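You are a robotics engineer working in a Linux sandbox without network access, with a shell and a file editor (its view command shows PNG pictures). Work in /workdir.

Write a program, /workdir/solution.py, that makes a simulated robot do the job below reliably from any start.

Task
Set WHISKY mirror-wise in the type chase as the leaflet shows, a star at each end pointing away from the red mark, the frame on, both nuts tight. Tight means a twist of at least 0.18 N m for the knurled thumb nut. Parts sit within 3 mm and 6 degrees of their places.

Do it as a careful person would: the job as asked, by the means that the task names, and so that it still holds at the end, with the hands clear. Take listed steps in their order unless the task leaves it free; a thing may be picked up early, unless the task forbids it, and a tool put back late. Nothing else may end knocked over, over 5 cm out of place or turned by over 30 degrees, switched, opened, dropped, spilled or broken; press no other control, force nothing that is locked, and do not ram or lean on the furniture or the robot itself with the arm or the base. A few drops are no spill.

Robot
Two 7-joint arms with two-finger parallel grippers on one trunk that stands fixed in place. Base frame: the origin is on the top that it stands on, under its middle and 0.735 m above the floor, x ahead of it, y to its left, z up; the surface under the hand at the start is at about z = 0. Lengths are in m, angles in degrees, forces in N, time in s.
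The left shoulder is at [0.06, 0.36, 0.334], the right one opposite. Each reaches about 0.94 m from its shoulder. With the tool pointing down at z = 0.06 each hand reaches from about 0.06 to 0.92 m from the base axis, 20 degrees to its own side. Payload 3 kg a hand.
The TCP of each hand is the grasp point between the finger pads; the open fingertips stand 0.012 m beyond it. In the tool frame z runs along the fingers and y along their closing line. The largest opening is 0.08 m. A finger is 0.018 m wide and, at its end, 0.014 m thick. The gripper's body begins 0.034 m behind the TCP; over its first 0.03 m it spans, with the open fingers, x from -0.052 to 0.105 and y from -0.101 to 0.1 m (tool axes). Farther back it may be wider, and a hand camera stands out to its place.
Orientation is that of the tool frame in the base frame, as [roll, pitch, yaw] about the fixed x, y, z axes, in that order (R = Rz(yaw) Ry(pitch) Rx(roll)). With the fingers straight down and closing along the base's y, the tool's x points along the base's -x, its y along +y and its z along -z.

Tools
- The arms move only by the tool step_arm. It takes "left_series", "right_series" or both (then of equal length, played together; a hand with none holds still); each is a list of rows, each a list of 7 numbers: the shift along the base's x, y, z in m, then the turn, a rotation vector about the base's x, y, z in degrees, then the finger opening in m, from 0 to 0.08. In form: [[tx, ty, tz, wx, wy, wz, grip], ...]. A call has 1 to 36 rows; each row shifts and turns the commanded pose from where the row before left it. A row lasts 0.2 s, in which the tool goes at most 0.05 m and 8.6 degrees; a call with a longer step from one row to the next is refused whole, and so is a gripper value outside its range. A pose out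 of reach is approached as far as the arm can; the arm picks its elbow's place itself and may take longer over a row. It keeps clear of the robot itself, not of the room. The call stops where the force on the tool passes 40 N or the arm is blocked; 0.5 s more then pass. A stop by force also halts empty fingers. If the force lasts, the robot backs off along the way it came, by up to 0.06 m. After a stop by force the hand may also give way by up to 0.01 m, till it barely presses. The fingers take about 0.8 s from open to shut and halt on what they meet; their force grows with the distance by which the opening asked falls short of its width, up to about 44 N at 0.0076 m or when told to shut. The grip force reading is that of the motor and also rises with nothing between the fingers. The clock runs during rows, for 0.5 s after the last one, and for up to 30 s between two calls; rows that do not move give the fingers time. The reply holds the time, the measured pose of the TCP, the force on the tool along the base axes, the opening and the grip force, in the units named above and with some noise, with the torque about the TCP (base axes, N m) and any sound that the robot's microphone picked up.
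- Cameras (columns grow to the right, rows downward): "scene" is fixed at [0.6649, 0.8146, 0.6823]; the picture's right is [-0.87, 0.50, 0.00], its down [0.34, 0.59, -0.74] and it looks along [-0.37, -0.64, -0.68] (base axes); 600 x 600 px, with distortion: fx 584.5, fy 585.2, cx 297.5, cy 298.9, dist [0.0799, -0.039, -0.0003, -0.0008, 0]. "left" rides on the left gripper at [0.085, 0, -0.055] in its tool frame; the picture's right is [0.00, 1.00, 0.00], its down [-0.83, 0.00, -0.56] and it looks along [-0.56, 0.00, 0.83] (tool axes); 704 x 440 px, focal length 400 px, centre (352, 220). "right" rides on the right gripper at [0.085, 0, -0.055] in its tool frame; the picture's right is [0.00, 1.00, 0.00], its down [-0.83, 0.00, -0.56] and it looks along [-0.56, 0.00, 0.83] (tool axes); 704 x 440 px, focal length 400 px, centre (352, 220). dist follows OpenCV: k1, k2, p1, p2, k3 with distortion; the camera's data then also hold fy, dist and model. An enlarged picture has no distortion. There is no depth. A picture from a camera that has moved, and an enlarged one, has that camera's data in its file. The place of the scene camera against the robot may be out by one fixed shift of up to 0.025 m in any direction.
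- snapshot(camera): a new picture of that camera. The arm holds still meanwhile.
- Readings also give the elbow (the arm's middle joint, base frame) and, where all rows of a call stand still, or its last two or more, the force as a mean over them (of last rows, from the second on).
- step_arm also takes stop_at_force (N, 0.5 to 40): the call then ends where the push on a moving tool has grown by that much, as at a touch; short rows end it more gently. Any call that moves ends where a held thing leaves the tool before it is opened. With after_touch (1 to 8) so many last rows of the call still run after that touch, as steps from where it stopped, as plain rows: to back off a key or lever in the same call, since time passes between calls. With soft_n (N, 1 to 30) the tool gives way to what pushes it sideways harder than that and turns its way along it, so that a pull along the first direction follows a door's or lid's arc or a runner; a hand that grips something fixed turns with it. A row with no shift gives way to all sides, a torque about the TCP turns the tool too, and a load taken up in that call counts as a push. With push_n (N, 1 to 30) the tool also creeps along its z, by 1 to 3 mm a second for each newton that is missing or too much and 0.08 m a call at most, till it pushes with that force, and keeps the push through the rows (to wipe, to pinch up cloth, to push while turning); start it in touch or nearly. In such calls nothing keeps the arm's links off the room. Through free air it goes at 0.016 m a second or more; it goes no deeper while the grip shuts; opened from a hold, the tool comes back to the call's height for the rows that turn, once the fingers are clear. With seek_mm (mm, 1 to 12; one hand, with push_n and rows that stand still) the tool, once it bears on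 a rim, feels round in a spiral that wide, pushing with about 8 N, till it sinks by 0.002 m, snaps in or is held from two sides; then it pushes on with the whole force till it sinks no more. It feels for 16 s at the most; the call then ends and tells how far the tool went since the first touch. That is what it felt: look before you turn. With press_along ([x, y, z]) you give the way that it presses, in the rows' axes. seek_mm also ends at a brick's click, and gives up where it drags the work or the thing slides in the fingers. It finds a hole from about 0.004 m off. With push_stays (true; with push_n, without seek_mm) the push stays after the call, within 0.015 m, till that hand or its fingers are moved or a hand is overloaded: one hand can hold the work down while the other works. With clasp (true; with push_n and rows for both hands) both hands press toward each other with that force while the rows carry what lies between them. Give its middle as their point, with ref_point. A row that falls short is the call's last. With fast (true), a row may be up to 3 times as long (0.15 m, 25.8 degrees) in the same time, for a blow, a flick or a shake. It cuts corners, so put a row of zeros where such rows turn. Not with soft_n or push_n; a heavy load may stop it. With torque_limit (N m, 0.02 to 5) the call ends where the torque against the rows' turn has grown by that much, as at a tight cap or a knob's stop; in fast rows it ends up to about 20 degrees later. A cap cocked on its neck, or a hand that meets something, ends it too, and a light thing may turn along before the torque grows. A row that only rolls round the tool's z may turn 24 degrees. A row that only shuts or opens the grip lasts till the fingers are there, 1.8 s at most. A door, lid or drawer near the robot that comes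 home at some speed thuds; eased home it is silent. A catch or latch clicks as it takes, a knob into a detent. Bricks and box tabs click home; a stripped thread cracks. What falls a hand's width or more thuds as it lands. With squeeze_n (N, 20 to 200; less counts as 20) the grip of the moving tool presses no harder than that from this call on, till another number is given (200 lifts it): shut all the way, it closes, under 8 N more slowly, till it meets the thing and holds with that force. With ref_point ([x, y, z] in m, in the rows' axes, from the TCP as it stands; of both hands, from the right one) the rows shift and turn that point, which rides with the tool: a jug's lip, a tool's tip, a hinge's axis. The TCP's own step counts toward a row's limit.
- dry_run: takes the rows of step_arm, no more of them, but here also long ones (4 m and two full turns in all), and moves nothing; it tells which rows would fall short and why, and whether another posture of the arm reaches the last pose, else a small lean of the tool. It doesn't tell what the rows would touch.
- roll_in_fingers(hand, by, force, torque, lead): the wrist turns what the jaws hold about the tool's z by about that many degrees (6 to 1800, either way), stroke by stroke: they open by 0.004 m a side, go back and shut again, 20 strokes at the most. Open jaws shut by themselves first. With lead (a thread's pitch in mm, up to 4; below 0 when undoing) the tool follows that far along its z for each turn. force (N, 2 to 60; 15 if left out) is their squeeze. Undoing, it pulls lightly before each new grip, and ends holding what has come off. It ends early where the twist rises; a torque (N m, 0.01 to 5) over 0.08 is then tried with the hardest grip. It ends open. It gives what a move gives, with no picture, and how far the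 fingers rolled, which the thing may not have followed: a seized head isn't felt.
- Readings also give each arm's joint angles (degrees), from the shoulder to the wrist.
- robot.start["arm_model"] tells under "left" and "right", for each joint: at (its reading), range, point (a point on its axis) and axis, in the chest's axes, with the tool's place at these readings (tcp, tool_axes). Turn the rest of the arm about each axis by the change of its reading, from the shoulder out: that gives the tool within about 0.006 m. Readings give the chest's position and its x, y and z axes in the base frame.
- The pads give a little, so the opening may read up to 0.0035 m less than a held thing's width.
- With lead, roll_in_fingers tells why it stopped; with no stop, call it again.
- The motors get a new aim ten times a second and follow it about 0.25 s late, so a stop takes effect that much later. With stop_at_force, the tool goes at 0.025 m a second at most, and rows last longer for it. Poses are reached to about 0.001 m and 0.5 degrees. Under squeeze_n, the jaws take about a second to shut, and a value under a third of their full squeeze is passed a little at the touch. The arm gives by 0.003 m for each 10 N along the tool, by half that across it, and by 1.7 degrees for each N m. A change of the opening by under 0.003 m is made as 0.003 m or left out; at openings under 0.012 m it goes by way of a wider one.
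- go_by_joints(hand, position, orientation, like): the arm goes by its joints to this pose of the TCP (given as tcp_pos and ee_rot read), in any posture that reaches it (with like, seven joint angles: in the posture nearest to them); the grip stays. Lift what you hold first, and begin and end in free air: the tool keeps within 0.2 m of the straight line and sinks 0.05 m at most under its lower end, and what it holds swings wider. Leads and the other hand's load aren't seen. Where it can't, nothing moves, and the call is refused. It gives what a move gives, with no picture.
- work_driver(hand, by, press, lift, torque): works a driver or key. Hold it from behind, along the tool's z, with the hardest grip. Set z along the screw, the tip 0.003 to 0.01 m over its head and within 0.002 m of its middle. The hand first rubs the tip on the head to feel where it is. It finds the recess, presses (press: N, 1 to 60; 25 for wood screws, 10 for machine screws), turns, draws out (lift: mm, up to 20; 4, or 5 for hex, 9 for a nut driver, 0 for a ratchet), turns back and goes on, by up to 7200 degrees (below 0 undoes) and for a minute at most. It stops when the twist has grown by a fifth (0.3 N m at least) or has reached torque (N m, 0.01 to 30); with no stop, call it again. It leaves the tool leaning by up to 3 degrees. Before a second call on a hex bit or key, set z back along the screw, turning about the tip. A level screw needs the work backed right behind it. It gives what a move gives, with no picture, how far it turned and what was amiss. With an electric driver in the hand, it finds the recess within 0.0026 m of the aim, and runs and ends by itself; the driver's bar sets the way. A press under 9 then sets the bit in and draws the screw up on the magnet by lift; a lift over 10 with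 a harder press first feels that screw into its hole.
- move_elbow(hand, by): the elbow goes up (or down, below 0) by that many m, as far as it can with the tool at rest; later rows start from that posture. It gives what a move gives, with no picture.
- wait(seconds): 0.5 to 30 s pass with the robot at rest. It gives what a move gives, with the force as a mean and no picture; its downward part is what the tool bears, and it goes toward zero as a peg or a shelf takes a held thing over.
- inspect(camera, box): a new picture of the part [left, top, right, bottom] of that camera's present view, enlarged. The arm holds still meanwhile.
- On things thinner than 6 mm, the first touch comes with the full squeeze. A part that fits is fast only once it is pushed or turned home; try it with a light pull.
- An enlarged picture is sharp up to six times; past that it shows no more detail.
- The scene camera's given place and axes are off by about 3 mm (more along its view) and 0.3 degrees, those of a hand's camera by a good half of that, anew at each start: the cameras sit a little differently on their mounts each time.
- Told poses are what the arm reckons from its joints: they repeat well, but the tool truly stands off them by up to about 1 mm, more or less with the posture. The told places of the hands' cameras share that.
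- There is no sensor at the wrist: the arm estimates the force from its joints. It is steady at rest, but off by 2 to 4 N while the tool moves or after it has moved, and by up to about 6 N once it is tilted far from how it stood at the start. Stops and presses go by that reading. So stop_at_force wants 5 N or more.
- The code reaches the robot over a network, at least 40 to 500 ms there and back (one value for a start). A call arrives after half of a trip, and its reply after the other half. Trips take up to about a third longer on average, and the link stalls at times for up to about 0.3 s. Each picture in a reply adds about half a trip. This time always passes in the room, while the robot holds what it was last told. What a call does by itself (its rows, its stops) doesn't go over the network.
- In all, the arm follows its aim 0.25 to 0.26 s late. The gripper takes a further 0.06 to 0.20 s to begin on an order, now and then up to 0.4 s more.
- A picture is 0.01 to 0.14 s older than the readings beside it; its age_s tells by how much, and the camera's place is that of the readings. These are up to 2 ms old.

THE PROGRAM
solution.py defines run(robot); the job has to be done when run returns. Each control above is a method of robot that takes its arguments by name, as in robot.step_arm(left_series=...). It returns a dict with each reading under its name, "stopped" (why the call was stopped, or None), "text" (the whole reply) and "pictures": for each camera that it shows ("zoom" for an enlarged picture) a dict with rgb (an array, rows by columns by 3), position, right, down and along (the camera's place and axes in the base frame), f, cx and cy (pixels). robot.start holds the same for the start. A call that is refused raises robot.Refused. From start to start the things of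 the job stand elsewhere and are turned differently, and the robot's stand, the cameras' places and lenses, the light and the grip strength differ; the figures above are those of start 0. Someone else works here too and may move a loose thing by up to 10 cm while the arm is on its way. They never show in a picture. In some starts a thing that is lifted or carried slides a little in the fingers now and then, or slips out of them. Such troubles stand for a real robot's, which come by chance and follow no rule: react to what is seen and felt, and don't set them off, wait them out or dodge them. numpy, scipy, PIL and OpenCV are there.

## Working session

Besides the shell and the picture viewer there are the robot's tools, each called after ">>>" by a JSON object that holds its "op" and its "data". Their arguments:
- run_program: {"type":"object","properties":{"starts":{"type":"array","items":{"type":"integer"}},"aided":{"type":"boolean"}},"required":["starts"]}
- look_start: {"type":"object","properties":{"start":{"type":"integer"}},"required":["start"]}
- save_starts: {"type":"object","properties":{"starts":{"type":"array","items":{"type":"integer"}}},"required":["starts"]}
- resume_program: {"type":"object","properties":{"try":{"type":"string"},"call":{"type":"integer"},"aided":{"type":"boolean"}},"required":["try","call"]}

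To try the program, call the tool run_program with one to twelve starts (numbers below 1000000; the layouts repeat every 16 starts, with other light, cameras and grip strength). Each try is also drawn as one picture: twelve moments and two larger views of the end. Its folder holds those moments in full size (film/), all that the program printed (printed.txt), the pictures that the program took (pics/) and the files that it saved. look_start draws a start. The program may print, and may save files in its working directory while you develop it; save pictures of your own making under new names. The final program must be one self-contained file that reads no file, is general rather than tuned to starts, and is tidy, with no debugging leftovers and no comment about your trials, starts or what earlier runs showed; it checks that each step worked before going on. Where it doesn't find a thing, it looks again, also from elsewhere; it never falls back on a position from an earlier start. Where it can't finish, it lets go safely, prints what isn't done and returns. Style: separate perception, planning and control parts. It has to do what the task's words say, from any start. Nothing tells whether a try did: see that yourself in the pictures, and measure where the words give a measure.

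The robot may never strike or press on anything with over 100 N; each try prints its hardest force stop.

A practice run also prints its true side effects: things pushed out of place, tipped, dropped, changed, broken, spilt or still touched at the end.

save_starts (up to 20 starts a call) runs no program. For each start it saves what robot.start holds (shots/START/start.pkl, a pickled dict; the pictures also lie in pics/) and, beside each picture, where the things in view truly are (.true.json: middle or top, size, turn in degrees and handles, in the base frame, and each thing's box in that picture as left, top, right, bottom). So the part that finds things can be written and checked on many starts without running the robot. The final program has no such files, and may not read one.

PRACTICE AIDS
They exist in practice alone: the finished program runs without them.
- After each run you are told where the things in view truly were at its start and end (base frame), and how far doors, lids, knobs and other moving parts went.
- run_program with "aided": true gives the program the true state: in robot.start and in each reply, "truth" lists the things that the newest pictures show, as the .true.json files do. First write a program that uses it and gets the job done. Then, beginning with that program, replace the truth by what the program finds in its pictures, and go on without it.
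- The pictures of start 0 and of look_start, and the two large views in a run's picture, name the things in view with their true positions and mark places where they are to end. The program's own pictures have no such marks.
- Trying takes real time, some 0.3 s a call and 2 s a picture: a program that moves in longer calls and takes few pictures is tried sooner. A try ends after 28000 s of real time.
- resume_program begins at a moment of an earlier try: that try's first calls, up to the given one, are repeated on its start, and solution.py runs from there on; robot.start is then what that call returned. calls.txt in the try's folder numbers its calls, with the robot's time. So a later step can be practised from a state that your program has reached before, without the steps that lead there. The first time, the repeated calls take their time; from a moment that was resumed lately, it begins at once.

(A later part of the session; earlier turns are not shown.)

```bash
cd /workdir; wc -l src/*.py; ls tmp | head -100
```

```text
   214 src/a_head.py
   758 src/b_perception.py
   503 src/c_planning.py
   209 src/d_control.py
   124 src/dev.py
   473 src/e_job.py
    23 src/x1.py
     3 src/x2.py
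    23 src/x_drop.py
  2330 total
ba.py
ba1.pkl
ba1.py
ba2.py
cal.py
e1.py
e2.py
e3.py
e30.py
e31.py
e32.py
e33.py
e34.py
e35.py
e4.py
e5.py
e6.py
e7.py
e8.py
e9.py
ed.py
fing.py
fing2.py
geo.py
glyphs.pkl
glyphs.py
hand.py
leaf.png
leafgeo.py
lg.py
m0.png
m1.png
m2.png
m3.png
mont.py
o.png
o.txt
o1.png
odd_033_start10.pkl
odd_033_start6.pkl
odd_033_start7.pkl
odd_033_start8.pkl
p.sh
q.py
scene16.pkl
scene17.pkl
scene18.pkl
scene19.pkl
scene20.pkl
scene21.pkl
scene22.pkl
scene23.pkl
scene24.pkl
scene25.pkl
scene26.pkl
scene27.pkl
scene28.pkl
scene29.pkl
scene30.pkl
scene31.pkl
sheet.py
sol.py
st.py
stats1.py
surveys.pkl
sv.py
sv1.pkl
sv1.py
t1.py
t10.py
t11.py
t12.py
t13.py
t14.py
t15.py
t16.py
t17.py
t18.py
t19.py
t2.py
t20.py
t21.py
t2b.py
t3.py
t4.py
t5.py
t6.py
t7.py
t8.py
t9.py
top.png
top_all.png
x1_drops.py
```

```bash
cd /workdir; cat src/a_head.py src/b_perception.py
```

```text
"""Set WHISKY mirror-wise in the type chase, put the frame on and tighten both nuts.

The file has five parts: geometry, perception, planning, control and the job itself.
Lengths are in mm and angles in degrees, except where the robot is spoken to. A pose is a
4 x 4 matrix. A part's origin is the middle of its underside. The chase's y axis points away
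from the red mark, and a type's y axis points to the top of its glyph.
"""
from collections import Counter, namedtuple
from contextlib import suppress
from dataclasses import dataclass, replace
from functools import lru_cache
from itertools import chain, islice, product

import cv2
import numpy as np
from scipy.spatial.transform import Rotation

# ======================================================================================
# Geometry
# ======================================================================================

CHASE = (269.8, 59.8, 22.0)
POCKET = (174.4, 27.7)
POCKET_FLOOR = 11.0
TAB = (79.5, 22.0, 9.3)
MARK = (7.35, -27.35, -16.8)    # the red triangle: half its width, y of its base and of its tip
STUD_X, STUD_TOP = 113.0, 43.0
FRAME = (264.0, 44.0, 8.0)
WINDOW = (176.0, 22.0)
FRAME_HOLE = 3.85
FRAME_SEAT, NUT_SEAT = 22.5, 30.5
REST = (190.0, 60.0, 14.0)
NUT_RADIUS, NUT_HEIGHT, NUT_PITCH = 13.5, 13.0, 1.0
NUT_FACE, NUT_BORE = 12.8, 3.92      # radii on its top
NUT_COLLAR = (7.2, 4.3)              # radius and height of what is under its knurl
TYPE_WIDTH = {"star": 23.1, "W": 29.3, "H": 24.7, "I": 14.1, "S": 17.1, "K": 21.6, "Y": 20.1}
BODY_DEPTH, BODY_TOP, GLYPH_TOP = 20.0, 36.0, 38.0
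FOOT_DEPTH, FOOT_TOP = 25.8, 12.0
LEAFLET_WIDTH, LEAFLET_LENGTH, LEAFLET_LEAN = 420.0, 320.0, 35.0

# The leaflet's order of setting: from right to left as seen from the red mark.
LINE = ("star", "W", "H", "I", "S", "K", "Y", "star")

# The turn after which a part looks and fits the same again, where that is less than a full one.
PERIOD = {"H": 180, "I": 180, "S": 180, "frame": 180, "nut": 15}


def mirrored(half):
    return half + [(-x, y) for x, y in reversed(half) if x != 0]


def half_turned(half):
    return half + [(-x, -y) for x, y in half]


# Outlines of the glyphs as they look on the types from above, counter-clockwise.
GLYPHS = {
    "star": mirrored([(0, -4.1), (5, -7.4), (3.3, -1.6), (8.1, 2.1), (2.1, 2.2), (0, 7.9)]),
    "W": mirrored([(0, 1.4), (4.1, -7.7), (5.1, -8.5), (6.3, -8.2), (6.8, -7.5), (12, 6.2),
                   (13.5, 6.2), (13.5, 8), (8, 8), (8, 6.2), (8.8, 6.2), (5.3, -3.2),
                   (1.3, 5.5), (0.5, 6.3)]),
    "H": mirrored([(6.1, -1.5), (6.1, -6.2), (4.85, -6.2), (4.85, -8), (10.3, -8), (10.3, -6.2),
                   (9, -6.2), (9, 6.2), (10.3, 6.2), (10.3, 8), (4.85, 8), (4.85, 6.2),
                   (6.1, 6.2), (6.1, 1.5)]),
    "I": mirrored([(2.75, -8), (2.75, -6.2), (1.45, -6.2), (1.45, 6.2), (2.75, 6.2), (2.75, 8)]),
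    "S": half_turned([(-0.3, 8.2), (-2, 8), (-3.6, 7.4), (-5.2, 6.1), (-5.7, 5.2), (-3.4, 3.6),
                      (-2.1, 4.9), (-0.2, 5.4), (1.1, 5.2), (2.9, 4.3), (3.2, 3.7), (3.2, 3),
                      (2, 1.8), (-2.1, 1.2), (-4.7, -0.2), (-5.9, -1.7), (-6.2, -3.7),
                      (-5.7, -5.4), (-3.8, -7.2), (-1.6, -8.1)]),
    "K": [(-9.8, 8), (-9.8, 6.2), (-7.9, 6.2), (-1, 1.1), (-8.2, -6.2), (-9.8, -6.2), (-9.8, -8),
          (-4.4, -8), (-4.3, -6.4), (1.5, -0.6), (4.6, -2.8), (4.6, -6.2), (3.3, -6.2), (3.3, -8),
          (8.8, -8), (8.8, -6.2), (7.5, -6.2), (7.5, 6.2), (8.8, 6.2), (8.8, 8), (3.3, 8),
          (3.3, 6.2), (4.6, 6.2), (4.6, 0.8), (-4.1, 6.8), (-4.4, 8)],
    "Y": mirrored([(2.75, -8), (2.75, -6.2), (1.5, -6.2), (1.5, -0.6), (7.4, 6.2), (9, 6.2),
                   (9, 8), (3.6, 8), (3.6, 6.2), (0, 2.2)]),
}

# A box, given by its pose and by its lowest and highest corner in that pose's axes.
Box = namedtuple("Box", "pose low high")


@dataclass(eq=False)
class Part:
    """A thing of the job: a glyph's name, "nut", "frame", "chase", "rest" or "leaflet".
    Something that was felt but not seen is an "obstacle".

    Members are parts that go with it; their poses are in its axes. A fallen part may lie in
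    any way and on anything.
    """
    kind: str
    pose: np.ndarray
    score: float = 1.0
    members: tuple = ()
    fallen: bool = False


def pose_of(x=0.0, y=0.0, z=0.0, roll=0.0, pitch=0.0, yaw=0.0):
    pose = np.eye(4)
    pose[:3, :3] = Rotation.from_euler("xyz", [roll, pitch, yaw], degrees=True).as_matrix()
    pose[:3, 3] = x, y, z
    return pose


def inverse(pose):
    return np.linalg.inv(pose)


def transform(pose, points):
    return np.asarray(points, float) @ pose[:3, :3].T + pose[:3, 3]


def raised(pose, height):
    return pose_of(z=height) @ pose


def at_height(pose, z):
    return raised(pose, z - pose[2, 3])


def yaw_of(pose):
    return np.degrees(np.arctan2(pose[1, 0], pose[0, 0]))


def tilt_of(pose):
    return np.degrees(np.arccos(np.clip(pose[2, 2], -1, 1)))


def wrap(angle):
    return (angle + 180.0) % 360.0 - 180.0


def apart(a, b):
    """Level distance between two poses."""
    return np.linalg.norm(a[:2, 3] - b[:2, 3])


def turn_between(a, b):
    return abs(wrap(yaw_of(a) - yaw_of(b)))


def difference(start, end):
    """Shift and rotation vector, in the base's axes, that lead from one pose to another."""
    turn = Rotation.from_matrix(end[:3, :3] @ start[:3, :3].T).as_rotvec(degrees=True)
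    return np.r_[end[:3, 3] - start[:3, 3], turn]


def stepped(pose, step):
    """The pose after a shift and a rotation vector in the base's axes."""
    result = pose.copy()
    result[:3, :3] = Rotation.from_rotvec(step[3:], degrees=True).as_matrix() @ pose[:3, :3]
    result[:3, 3] += step[:3]
    return result


def block(pose, length, width, top, bottom=0.0, x=0.0, y=0.0):
    return Box(pose, np.array([x - length / 2, y - width / 2, bottom]),
               np.array([x + length / 2, y + width / 2, top]))


def walls(pose, size, hole):
    """The four blocks round an oblong hole."""
    (length, width, height), (end, rail) = size, (np.array(size[:2]) - hole) / 2
    return [box for side in (-1, 1) for box in (
        block(pose, length, rail, height, y=side * (width - rail) / 2),
        block(pose, end, width, height, x=side * (length - end) / 2))]


def corners_of(box, margin=0.0):
    return transform(box.pose, list(product(*zip(box.low - margin, box.high + margin))))


def members_of(part):
    """A part's members in the base frame."""
    return [Part(member.kind, part.pose @ member.pose) for member in part.members]


def twins_of(part):
    """All the poses that describe a part equally well."""
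    return [part.pose @ pose_of(yaw=yaw) for yaw in range(0, 360, PERIOD.get(part.kind, 360))]


def boxes_of(part):
    """The room that a part takes up."""
    pose = part.pose
    if part.kind == "chase":
        return [*walls(pose, CHASE, POCKET), block(pose, *CHASE[:2], POCKET_FLOOR),
                block(pose, *TAB, y=(CHASE[1] + TAB[1]) / 2),
                block(pose, 6, 6, STUD_TOP, x=STUD_X), block(pose, 6, 6, STUD_TOP, x=-STUD_X)]
    if part.kind == "frame":
        return walls(pose, FRAME, WINDOW)
    if part.kind == "rest":
        return [block(pose, REST[0], 20, REST[2])] + [
            block(pose, 12, REST[1], REST[2], x=side * (REST[0] / 2 - 6)) for side in (-1, 1)]
    if part.kind == "nut":
        return [block(pose, 2 * NUT_RADIUS, 2 * NUT_RADIUS, NUT_HEIGHT)]
    if part.kind == "obstacle":
        return [block(pose, 60, 60, GLYPH_TOP)]
    if part.kind == "leaflet":
        sheet = pose @ pose_of(roll=-LEAFLET_LEAN) @ pose_of(y=-3)    # it is only seen from afar
        return [block(sheet, LEAFLET_WIDTH + 20, 150, LEAFLET_LENGTH, y=75)]
    width = TYPE_WIDTH[part.kind]
    return [block(pose, width, BODY_DEPTH, BODY_TOP), block(pose, width, FOOT_DEPTH, FOOT_TOP)]


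def all_boxes(parts):
    return [box for part in parts for box in boxes_of(part)]


def finger_boxes(tool, opening):
    """The room that the two fingers take up."""
    return [box for side in (-1, 1) for box in (
        block(tool, 18, 14, 12, -7, y=side * (opening / 2 + 7)),
        block(tool, 20, 20, -7, -20, y=side * (opening / 2 + 10)),
        block(tool, 21, 26, -20, -36, y=side * (opening / 2 + 13)))]
# ======================================================================================
# Perception
# ======================================================================================

UP = (0.0, 0.0, 1.0)
BRIGHT, DARK, EITHER = 1, -1, 0

# The outcome of an edge fit. For each of the six freedoms, support is the share of the
# telling edges that was found in the pictures.
Fit = namedtuple("Fit", "pose support matches")


class View:
    """A picture with its camera. The mount corrects the camera's told pose."""

    def __init__(self, picture, mount, hidden_by=(), calibrated=False):
        axes = np.column_stack([picture["right"], picture["down"], picture["along"]])
        self.told = np.eye(4)
        self.told[:3, :3] = Rotation.from_matrix(axes).as_matrix()
        self.told[:3, 3] = 1000 * np.asarray(picture["position"])
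        self.mount, self.calibrated = mount, calibrated
        self.focal = picture["f"]
        self.centre = np.array([picture["cx"], picture["cy"]]) - 0.5
        self.image = cv2.GaussianBlur(np.asarray(picture["rgb"], np.float32), (0, 0), 0.7)
        self.hidden_by = list(hidden_by)

    @property
    def pose(self):
        return self.told @ self.mount

    def project(self, points):
        """Pixels and depths of points in the base frame."""
        local = transform(inverse(self.pose), points)
        depth = np.maximum(local[..., 2], 1e-3)
        return local[..., :2] / depth[..., None] * self.focal + self.centre, depth

    def shows(self, points, boxes=(), border=2):
        """Which points lie in the picture with no box before them."""
        pixels, _ = self.project(points)
        size = np.array(self.image.shape[1::-1])
        free = np.all((pixels >= border) & (pixels <= size - 1 - border), axis=-1)
        for box in [*self.hidden_by, *boxes]:
            to_box = inverse(box.pose)
            eye = transform(to_box, self.pose[:3, 3])
            ray = transform(to_box, points) - eye
            ray[np.abs(ray) < 1e-9] = 1e-9
            a, b = (box.low + 0.3 - eye) / ray, (box.high - 0.3 - eye) / ray
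            enter, leave = np.minimum(a, b).max(axis=-1), np.maximum(a, b).min(axis=-1)
            free &= ~((enter < leave) & (enter < 1) & (leave > 0))
        return free

    def sample(self, pixels):
        return cv2.remap(self.image, pixels.astype(np.float32), None, cv2.INTER_LINEAR,
                         borderMode=cv2.BORDER_REPLICATE)

    def rectify(self, grid, boxes=()):
        """The colours at a grid of points, and where they are valid."""
        pixels, depth = self.project(grid)
        cell = np.linalg.norm(grid[0, 1] - grid[0, 0]) * self.focal / np.median(depth)
        image = cv2.GaussianBlur(self.image, (0, 0), cell / 3) if 2 < cell < 60 else self.image
        colours = cv2.remap(image, pixels.astype(np.float32), None, cv2.INTER_LINEAR,
                            borderMode=cv2.BORDER_REPLICATE)
        return colours, self.shows(grid, boxes)


def grid_on(plane, half_x, half_y, step):
    """Points on a pose's x-y plane; x grows with the column and y with the row."""
    nx, ny = int(half_x / step), int(half_y / step)
    x, y = np.meshgrid(np.arange(-nx, nx + 1) * step, np.arange(-ny, ny + 1) * step)
    return transform(plane, np.stack([x, y, np.zeros_like(x)], axis=-1))


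# ---- Wire models. A row holds a point, its edge's direction, the side from which the edge
# ---- can be seen, and whether the face to its left is the brighter or the darker one.

def edge(start, end, facing=UP, shade=EITHER, spacing=3.0, trim=0.5):
    start, end = np.array(start, float), np.array(end, float)
    length = np.linalg.norm(end - start)
    count = max(1, round(length / spacing))
    along = trim + (np.arange(count) + 0.5) / count * (length - 2 * trim)
    way = (end - start) / length
    return np.array([[*(start + s * way), *way, *facing, shade] for s in along])


def rectangle(length, width, z, shade=EITHER, spacing=4.0):
    corners = [(sx * length / 2, sy * width / 2, z)
               for sx, sy in ((-1, -1), (1, -1), (1, 1), (-1, 1))]
    return np.vstack([edge(corners[i - 1], corners[i], UP, shade, spacing / (2 - i % 2))
                      for i in range(4)])


def circle(x, radius, z, shade=EITHER, count=16):
    turn = np.arange(count) * 2 * np.pi / count
    return np.array([[x + radius * c, radius * s, z, -s, c, 0, *UP, shade]
                     for c, s in zip(np.cos(turn), np.sin(turn))])


def glyph_edges(kind):
    """The bright relief against the black top: its base on the near side, its top beyond."""
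    outline, rows = GLYPHS[kind], []
    for a, b in zip(outline, outline[1:] + outline[:1]):
        if np.hypot(b[0] - a[0], b[1] - a[1]) > 1.5:
            out = np.array([b[1] - a[1], a[0] - b[0], 0.0])
            rows += [edge((*a, BODY_TOP), (*b, BODY_TOP), out, BRIGHT, 1.5, 0.3),
                     edge((*a, GLYPH_TOP), (*b, GLYPH_TOP), -out, BRIGHT, 1.5, 0.3)]
    return np.vstack(rows)


def type_edges(kind):
    half, rows = TYPE_WIDTH[kind] / 2, []
    for side, end in product((-1, 1), (-1, 1)):
        x, facing = side * half, (side, 0, 0)
        rows += [edge((x, end * BODY_DEPTH / 2, FOOT_TOP + 2),
                      (x, end * BODY_DEPTH / 2, BODY_TOP - 1), facing),
                 edge((x, end * FOOT_DEPTH / 2, 1), (x, end * FOOT_DEPTH / 2, FOOT_TOP - 1), facing),
                 edge((x, 0, 0.2), (x, end * (FOOT_DEPTH / 2 - 1), 0.2), facing, spacing=1.5)]
    top = rectangle(2 * half, BODY_DEPTH, BODY_TOP, DARK, 2.5)
    return np.vstack([glyph_edges(kind), top, *rows])


def chase_edges():
    end, near, far, top = CHASE[0] / 2, CHASE[1] / 2, CHASE[1] / 2 + TAB[1], CHASE[2]
    mark = [(-MARK[0], MARK[1], top), (MARK[0], MARK[1], top), (0, MARK[2], top)]
    tab = [(side * TAB[0] / 2, y, TAB[2])
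           for side, y in ((1, near), (1, far), (-1, far), (-1, near))]
    rows = [rectangle(*CHASE[:2], top), rectangle(*POCKET, top)]
    rows += [edge(a, b, trim=1.5) for a, b in zip(tab, tab[1:])]
    rows += [edge(mark[i - 1], mark[i], spacing=1.5, trim=1) for i in range(3)]
    for side in (-1, 1):
        face = [(side * end, y, z) for y, z in ((-near, top), (-near, 0), (near, 0), (near, top))]
        rows += [edge(a, b, (side, 0, 0), trim=1.5) for a, b in zip(face, face[1:])]
        rows += [circle(side * STUD_X, 2, STUD_TOP, count=8)]
    return np.vstack(rows)


def frame_edges():
    top = FRAME[2]
    return np.vstack([rectangle(*FRAME[:2], top), rectangle(*WINDOW, top),
                      circle(STUD_X, FRAME_HOLE, top), circle(-STUD_X, FRAME_HOLE, top)])


def nut_edges():
    knurl = circle(0, NUT_RADIUS, NUT_COLLAR[1], count=32)
    knurl[:, 6:9] = knurl[:, :3] * (1, 1, 0)
    return np.vstack([circle(0, NUT_FACE, NUT_HEIGHT, count=48),
< truncated lines 360-693 >
        colours, valid = view.rectify(grid, boxes)
        slant = np.linalg.norm(grid[..., :2] - view.pose[:2, 3], axis=-1) / view.pose[2, 3]
        better = valid & (slant < nearest)
        joined[better], nearest[better] = colours[better], slant[better]
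    return grid, joined, np.isfinite(nearest)


def find_shape(grid, likeness, valid, inside, outside, turns):
    """Where outlines lie best: likeness is to be high in the one set and low in the other."""
    step = np.linalg.norm(grid[0, 1] - grid[0, 0])
    half = int(np.linalg.norm(np.vstack(inside + outside), axis=1).max() / step) + 1
    signed = ((likeness - 0.5) * valid).astype(np.float32)
    best, pose = -np.inf, None
    for yaw in turns:
        high, low = (sum(filled(outline, yaw, half, step) for outline in outlines)
                     for outlines in (inside, outside))
        score = cv2.filter2D(signed, -1, high / high.sum() - low / low.sum(),
                             borderType=cv2.BORDER_CONSTANT)
        spot = np.unravel_index(score.argmax(), score.shape)
        if score[spot] > best:
            best, pose = float(score[spot]), pose_of(*grid[spot][:2], yaw=yaw)
    return pose, best


def material_maps(views, z, step=3.0, boxes=()):
    """A level grid, where it is seen, and how grey, how red and how light each cell is."""
    grid, colours, valid = top_view(views, z, step, boxes)
    cool, red = tints(colours)
    light = np.log(colours.mean(axis=2) + 4)
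    warm = valid & (cool <= np.median(cool[valid]))
    return (grid, valid, np.clip((cool - np.median(cool[warm]) - 0.2) / 0.3, 0, 1),
            np.clip((red - np.median(red[warm]) - 0.12) / 0.18, 0, 1), light - np.median(light[warm]))


def find_chase(views):
    """The chase: a grey bar with a tab on one side and the red mark on the other."""
    grid, valid, grey, red, _ = material_maps(views, CHASE[2])
    length, width = CHASE[:2]
    inside = [oblong(length - 6, 6, y=side * (width / 2 - 4)) for side in (-1, 1)]
    outside = [oblong(length, 8, y=side * (width / 2 + 8)) for side in (-1, 1)]
    outside += 3 * [oblong(8, width, x=side * (length / 2 + 8)) for side in (-1, 1)]
    inside += 3 * [oblong(8, width - 6, x=side * (length / 2 - 6)) for side in (-1, 1)]
    pose, score = find_shape(grid, grey, valid, inside, outside, range(0, 180, 3))
    fit = fit_edges(views, Part("chase", pose), (6, 6, 0, 0, 0, 2.5), blur=0.6)
    poses = [fit.pose, fit.pose @ pose_of(yaw=180)]
    marks = [redness(views, transform(pose, [(0, -24.5, CHASE[2])])) for pose in poses]
    if score < 0.45 or abs(marks[0] - marks[1]) < 0.3:
        return None
    return Part("chase", poses[int(np.argmax(marks))], score)


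def confirm(views, part, spread, boxes=(), least=0.36):
    """A part at its corrected pose if it is about where it is thought to be, or None."""
    fit = fit_edges(views, part, spread, boxes, blur=0.6)
    return replace(part, pose=fit.pose) if fit.support[:2].mean() > least else None


def find_in_place(views, part, boxes):
    """A part at its corrected pose if it sits about at its place in the chase, or None."""
    if part.kind == "nut":
        return confirm(views, Part("nut", raised(part.pose, 3)), (1, 1, 4, 1, 1, 0), boxes, 0.6)
    if part.kind == "frame":
        return confirm(views, part, (3, 2, 0, 0, 0, 1), boxes, 0.6)
    for view in views:
        glyph = read_glyph(view, *part.pose[:3, 3], reach=6)
        if (glyph.kind == part.kind and glyph.score > 0.72
                and min(turn_between(pose, part.pose) for pose in twins_of(glyph)) < 10):
            return confirm(views, part, (6, 2, 0, 0, 0, 3), boxes, 0.3)
    return None


def redness(views, points):
    """The mean redness at some points, over the views that show them."""
    seen = [tints(view.sample(view.project(points)[0][None]))[1][0][view.shows(points)]
            for view in views]
    seen = np.concatenate(seen)
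    return float(seen.mean()) if len(seen) else 0.0


def find_frame(views, leaflet):
    """The frame: an orange bar with a long window, on its rest or on the top.

    Its score tells how well it fits as lying flat.
    """
    length, width = FRAME[:2]
    inside = [oblong(length - 4, 7, y=side * 16.5) for side in (-1, 1)]
    inside += [oblong(36, width - 4, x=side * 111) for side in (-1, 1)]
    outside = [oblong(length, 8, y=side * (width / 2 + 9)) for side in (-1, 1)]
    outside += 3 * [oblong(8, width, x=side * (length / 2 + 9)) for side in (-1, 1)]
    found = []
    for base in (REST[2], 0.0):
        grid, valid, _, red, _ = material_maps(views, base + FRAME[2], boxes=boxes_of(leaflet))
        pose, score = find_shape(grid, red, valid, inside, outside, range(0, 180, 3))
        if score > 0.4:
            fit = fit_edges(views, Part("frame", raised(pose, base)), (8, 8, 0, 0, 0, 2.5), blur=0.6)
            found.append(Part("frame", fit.pose, fit.support[:2].mean()))
    return max(found, key=lambda part: part.score, default=None)


def find_leaflet(views):
    """The leaflet, by the line along which its white sheet stands on the wood."""
    grid, valid, grey, _, light = material_maps(views, 0.0, 4.0)
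    paper = grey * np.clip((light + 0.6) / 0.3, 0, 1)
    inside = [oblong(LEAFLET_WIDTH - 10, 10, y=8)]
    outside = [oblong(LEAFLET_WIDTH, 12, y=-3)]
    outside += 3 * [oblong(24, 10, x=side * (LEAFLET_WIDTH / 2 + 22), y=9) for side in (-1, 1)]
    pose, score = find_shape(grid, paper, valid, inside, outside, range(0, 360, 3))
    if score < 0.5:
        return None
    fit = fit_edges(views, Part("leaflet", pose), (12, 2, 0, 0, 0, 1.5), blur=1.0)
    return Part("leaflet", fit.pose, score)


# ---- Finding things that have fallen, and may lie in any way

class Outlines:
    """The edges in a view that the known parts do not explain."""
    DIRECTIONS = 12

    def __init__(self, view, known):
        self.view = view
        level = 16 * np.sqrt(view.image + 8)
        slopes = np.stack([cv2.Sobel(level, cv2.CV_32F, *order) for order in ((1, 0), (0, 1))])
        channel = np.linalg.norm(slopes, axis=0).argmax(axis=2)[None, ..., None]
        dx, dy = np.take_along_axis(slopes, channel, axis=3)[..., 0]
        least = max(16.0, 3 * np.median(np.hypot(dx, dy)))
        edges = cv2.Canny(dx.astype(np.int16), dy.astype(np.int16), least, 1.8 * least, L2gradient=True)
        for part in known:
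            if part.kind == "chase":    # things may lie on it, so only its own lines are wiped
                for pixel in view.project(transform(part.pose, edges_of("chase")[:, :3]))[0]:
                    cv2.circle(edges, np.clip(pixel, -9, 9999).astype(int), 4, 0, -1)
            else:
                for box in boxes_of(part):
                    pixels = np.clip(view.project(corners_of(box, 2.0))[0], -9999, 9999)
                    cv2.fillConvexPoly(edges, cv2.convexHull(pixels.astype(np.int32)), 0)
        self.edges, self.angle = edges > 0, np.arctan2(dx, -dy)
        self.distances = np.array([cv2.distanceTransform(
            np.uint8(~self.edges | (np.abs(np.cos(self.angle - angle)) < 0.95)), cv2.DIST_L2, 3)
            for angle in np.arange(self.DIRECTIONS) * np.pi / self.DIRECTIONS], np.float16)

    def clutter(self, grid):
        """At points of a level grid: how much edge lies round them in the rarer direction."""
        spread = 14 * self.view.focal / self.view.pose[2, 3] / 4
        waves = self.edges[..., None] * np.dstack([np.ones_like(self.angle), np.cos(2 * self.angle),
                                                   np.sin(2 * self.angle)])
        waves = cv2.resize(waves, None, fx=0.25, fy=0.25, interpolation=cv2.INTER_AREA)
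        waves = cv2.GaussianBlur(waves, (0, 0), spread)
        amount = waves[..., 0] - np.linalg.norm(waves[..., 1:], axis=2)
        pixels = (self.view.project(grid)[0] / 4).astype(np.float32)
        return cv2.remap(amount, pixels, None, cv2.INTER_LINEAR)

    def match(self, rows, poses, blur):
        """For each pose of a wire model: how much of it lies on edges, and how much is in view."""
        local = (inverse(self.view.pose) @ poses).astype(np.float32)
        points, way, facing = (local[:, :3, :3] @ rows[:, i:i + 3].T.astype(np.float32) for i in (0, 3, 6))
        points += local[:, :3, 3:]
        depth = points[:, 2]
        rays = points / depth[:, None]
        tangent = way[:, :2] - rays[:, :2] * way[:, 2:]
        weight = np.clip(-4 * np.sum(facing * rays, axis=1), 0, 1) * np.linalg.norm(tangent, axis=1)
        direction = np.rint(np.arctan2(tangent[:, 1], tangent[:, 0]) / np.pi * self.DIRECTIONS).astype(int)
        column, row = (np.clip(np.rint(rays[:, i] * self.view.focal + self.view.centre[i]), 0,
                               self.edges.shape[1 - i] - 1).astype(int) for i in (0, 1))
        miss = self.distances[direction % self.DIRECTIONS, row, column] * depth / self.view.focal
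        return np.sum(weight / (1 + (miss / blur) ** 2), axis=1), weight.sum(axis=1)


def middle_of(kind):
    return np.array([0, 0, {"frame": FRAME[2], "nut": NUT_HEIGHT}.get(kind, GLYPH_TOP) / 2])


def jolted(poses, kind, shift, turn, random):
    """Poses moved by chance; each turns about the part's middle."""
    result, middle = poses.copy(), middle_of(kind)
    size = random.random((len(poses), 1)) + 0.15
    turns = Rotation.from_rotvec(random.normal(size=(len(poses), 3)) * size * turn, degrees=True)
    result[:, :3, :3] = poses[:, :3, :3] @ turns.as_matrix()
    result[:, :3, 3] += (poses - result)[:, :3, :3] @ middle
    result[:, :3, 3] += random.normal(size=(len(poses), 3)) * size * shift
    return result


def search_pose(outlines, kind, poses):
    """From many guesses, climb to the pose that lays most of a part's outline on edges."""
    random, rows = np.random.default_rng(0), edges_all_round(kind)
    turn = np.array([4.0, 0.7, 0.7]) if kind == "frame" else 4.0

    def rate(poses, blur):
        hit, seen = np.sum([one.match(rows, poses, blur) for one in outlines], axis=0)
        lowest = (poses[:, 2, :3] @ rows[:, :3].T).min(axis=1) + poses[:, 2, 3]
        return hit - (0.4 + 0.1 * np.maximum(-2 - lowest, 0)) * seen

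    for count, blur in zip((160, 120, 90, 60, 40, 25, 12, 6, 3),
                           (3, 2.5, 2, 1.6, 1.3, 1, 0.8, 0.7, 0.7)):
        poses = poses[np.argsort(-rate(poses, blur))[:count]]
        for _ in range(2):
            broods = np.repeat(poses, 600 // count + 6, 0)
            broods = jolted(broods, kind, 0.6 * blur, turn * blur, random).reshape(count, -1, 4, 4)
            broods = np.concatenate([poses[:, None], broods], axis=1)
            scores = rate(broods.reshape(-1, 4, 4), blur).reshape(count, -1)
            poses = broods[range(count), scores.argmax(axis=1)]
    return poses[rate(poses, blur).argmax()]


def guesses_at(kind, spot, count=4000):
    """Poses by chance round a spot. Half of a small part's poses lie square on some side."""
    random = np.random.default_rng(0)
    if kind == "frame":
        turns = Rotation.from_euler("xyz", random.normal(
            (0, 0, yaw_of(spot)), (20, 8, 2), (count, 3)), degrees=True).as_matrix()
    else:
        angles = np.column_stack([90 * random.integers(4, size=(count, 2)), 360 * random.random(count)])
        turns = Rotation.from_euler("zxz", angles, degrees=True).as_matrix()
        turns[::2] = Rotation.random(count // 2, random_state=0).as_matrix()
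    middles = np.column_stack([random.normal(spot[:2, 3], 5, (count, 2)), random.uniform(5, 60, count)])
    poses = np.tile(np.eye(4), (count, 1, 1))
    poses[:, :3, :3], poses[:, :3, 3] = turns, middles - turns @ middle_of(kind)
    return poses


def fit_fallen(outlines, kind, spot, known):
    """The way for a part to lie at a spot that best explains the three nearest views."""
    near = sorted(outlines, key=lambda one: (not one.view.shows(spot[:3, 3], border=30),
                                             apart(one.view.pose, spot)))[:3]
    part = Part(kind, search_pose(near, kind, guesses_at(kind, spot)))
    fit = fit_edges([one.view for one in near], part, (1.5, 1.5, 1.5, 2, 2, 2), all_boxes(known), blur=0.6)
    return Part(kind, fit.pose, fit.support[:3].mean(), fallen=True)


def find_fallen_frame(views, known, flat):
    """The frame as it leans or lies on something, if that fits better than lying flat."""
    part = fit_fallen([Outlines(view, known) for view in views], "frame", flat.pose, known)
    differs = tilt_of(part.pose) > 3 or abs(part.pose[2, 3] - flat.pose[2, 3]) > 4
    return part if differs and part.score > flat.score + 0.1 else flat


def find_fallen(views, known, wanted, least):
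    """Types and nuts, counted by their kinds, at places where the views show something unknown."""
    outlines = [Outlines(view, known) for view in views]
    chase = next(part.pose for part in known if part.kind == "chase")
    grid = grid_on(at_height(chase, 18), 500, 400, 3.0)
    seen = np.array([view.shows(grid, border=30) for view in views])
    clutter = np.sum([one.clutter(grid) for one in outlines] * seen, axis=0) / (seen.sum(axis=0) + 0.3)
    candidates, found = [], []
    for peak, kind in product(peaks_of(clutter.astype(np.float32), 5, 0.01, len(wanted) + 7), wanted):
        candidates.append(fit_fallen(outlines, kind, pose_of(*grid[peak]), known))
        candidates[-1].score += 4 * min(clutter[peak], 0.05)
    for part in sorted(candidates, key=lambda part: -part.score):
        lacking = wanted[part.kind] > sum(other.kind == part.kind for other in found)
        middle = part.pose @ pose_of(*middle_of(part.kind))
        if lacking and part.score > least and all(
                apart(middle, other.pose @ pose_of(*middle_of(other.kind))) > 15 for other in found):
            found.append(part)
    return found


# ---- Measuring a loose part from close by

def measure_upright(view, part):
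    """The exact pose of an upright part, or None if it is not about where it is thought to be."""
    guess = part
    if part.kind in GLYPHS:
        guess = read_glyph(view, *part.pose[:2, 3], reach=12)
        guess.pose = min(twins_of(guess), key=lambda pose: turn_between(pose, part.pose))
        if guess.kind != part.kind or guess.score < 0.6 or turn_between(guess.pose, part.pose) > 15:
            return None
    spread = {"nut": (12, 12, 0, 0, 0, 0), "frame": (9, 9, 0, 0, 0, 2)}
    fit = fit_edges([view], guess, spread.get(part.kind, (2, 2, 0, 0, 0, 6)))
    return fit.pose if min(fit.support[:2]) > 0.25 and max(fit.support[:2]) > 0.4 else None


def measure_fallen(view, part, boxes):
    """The same for a fallen part. One view does not tell its height, so that is kept."""
    fit = fit_edges([view], part, (4, 4, 4, 2, 2, 2), boxes, blur=0.5)
    if fit.support[:3].mean() < 0.3:
        return None
    was, now = (transform(pose, middle_of(part.kind)) for pose in (part.pose, fit.pose))
    sight = now - view.pose[:3, 3]
    return pose_of(*now - was + sight * (was - now)[2] / sight[2]) @ part.pose
```

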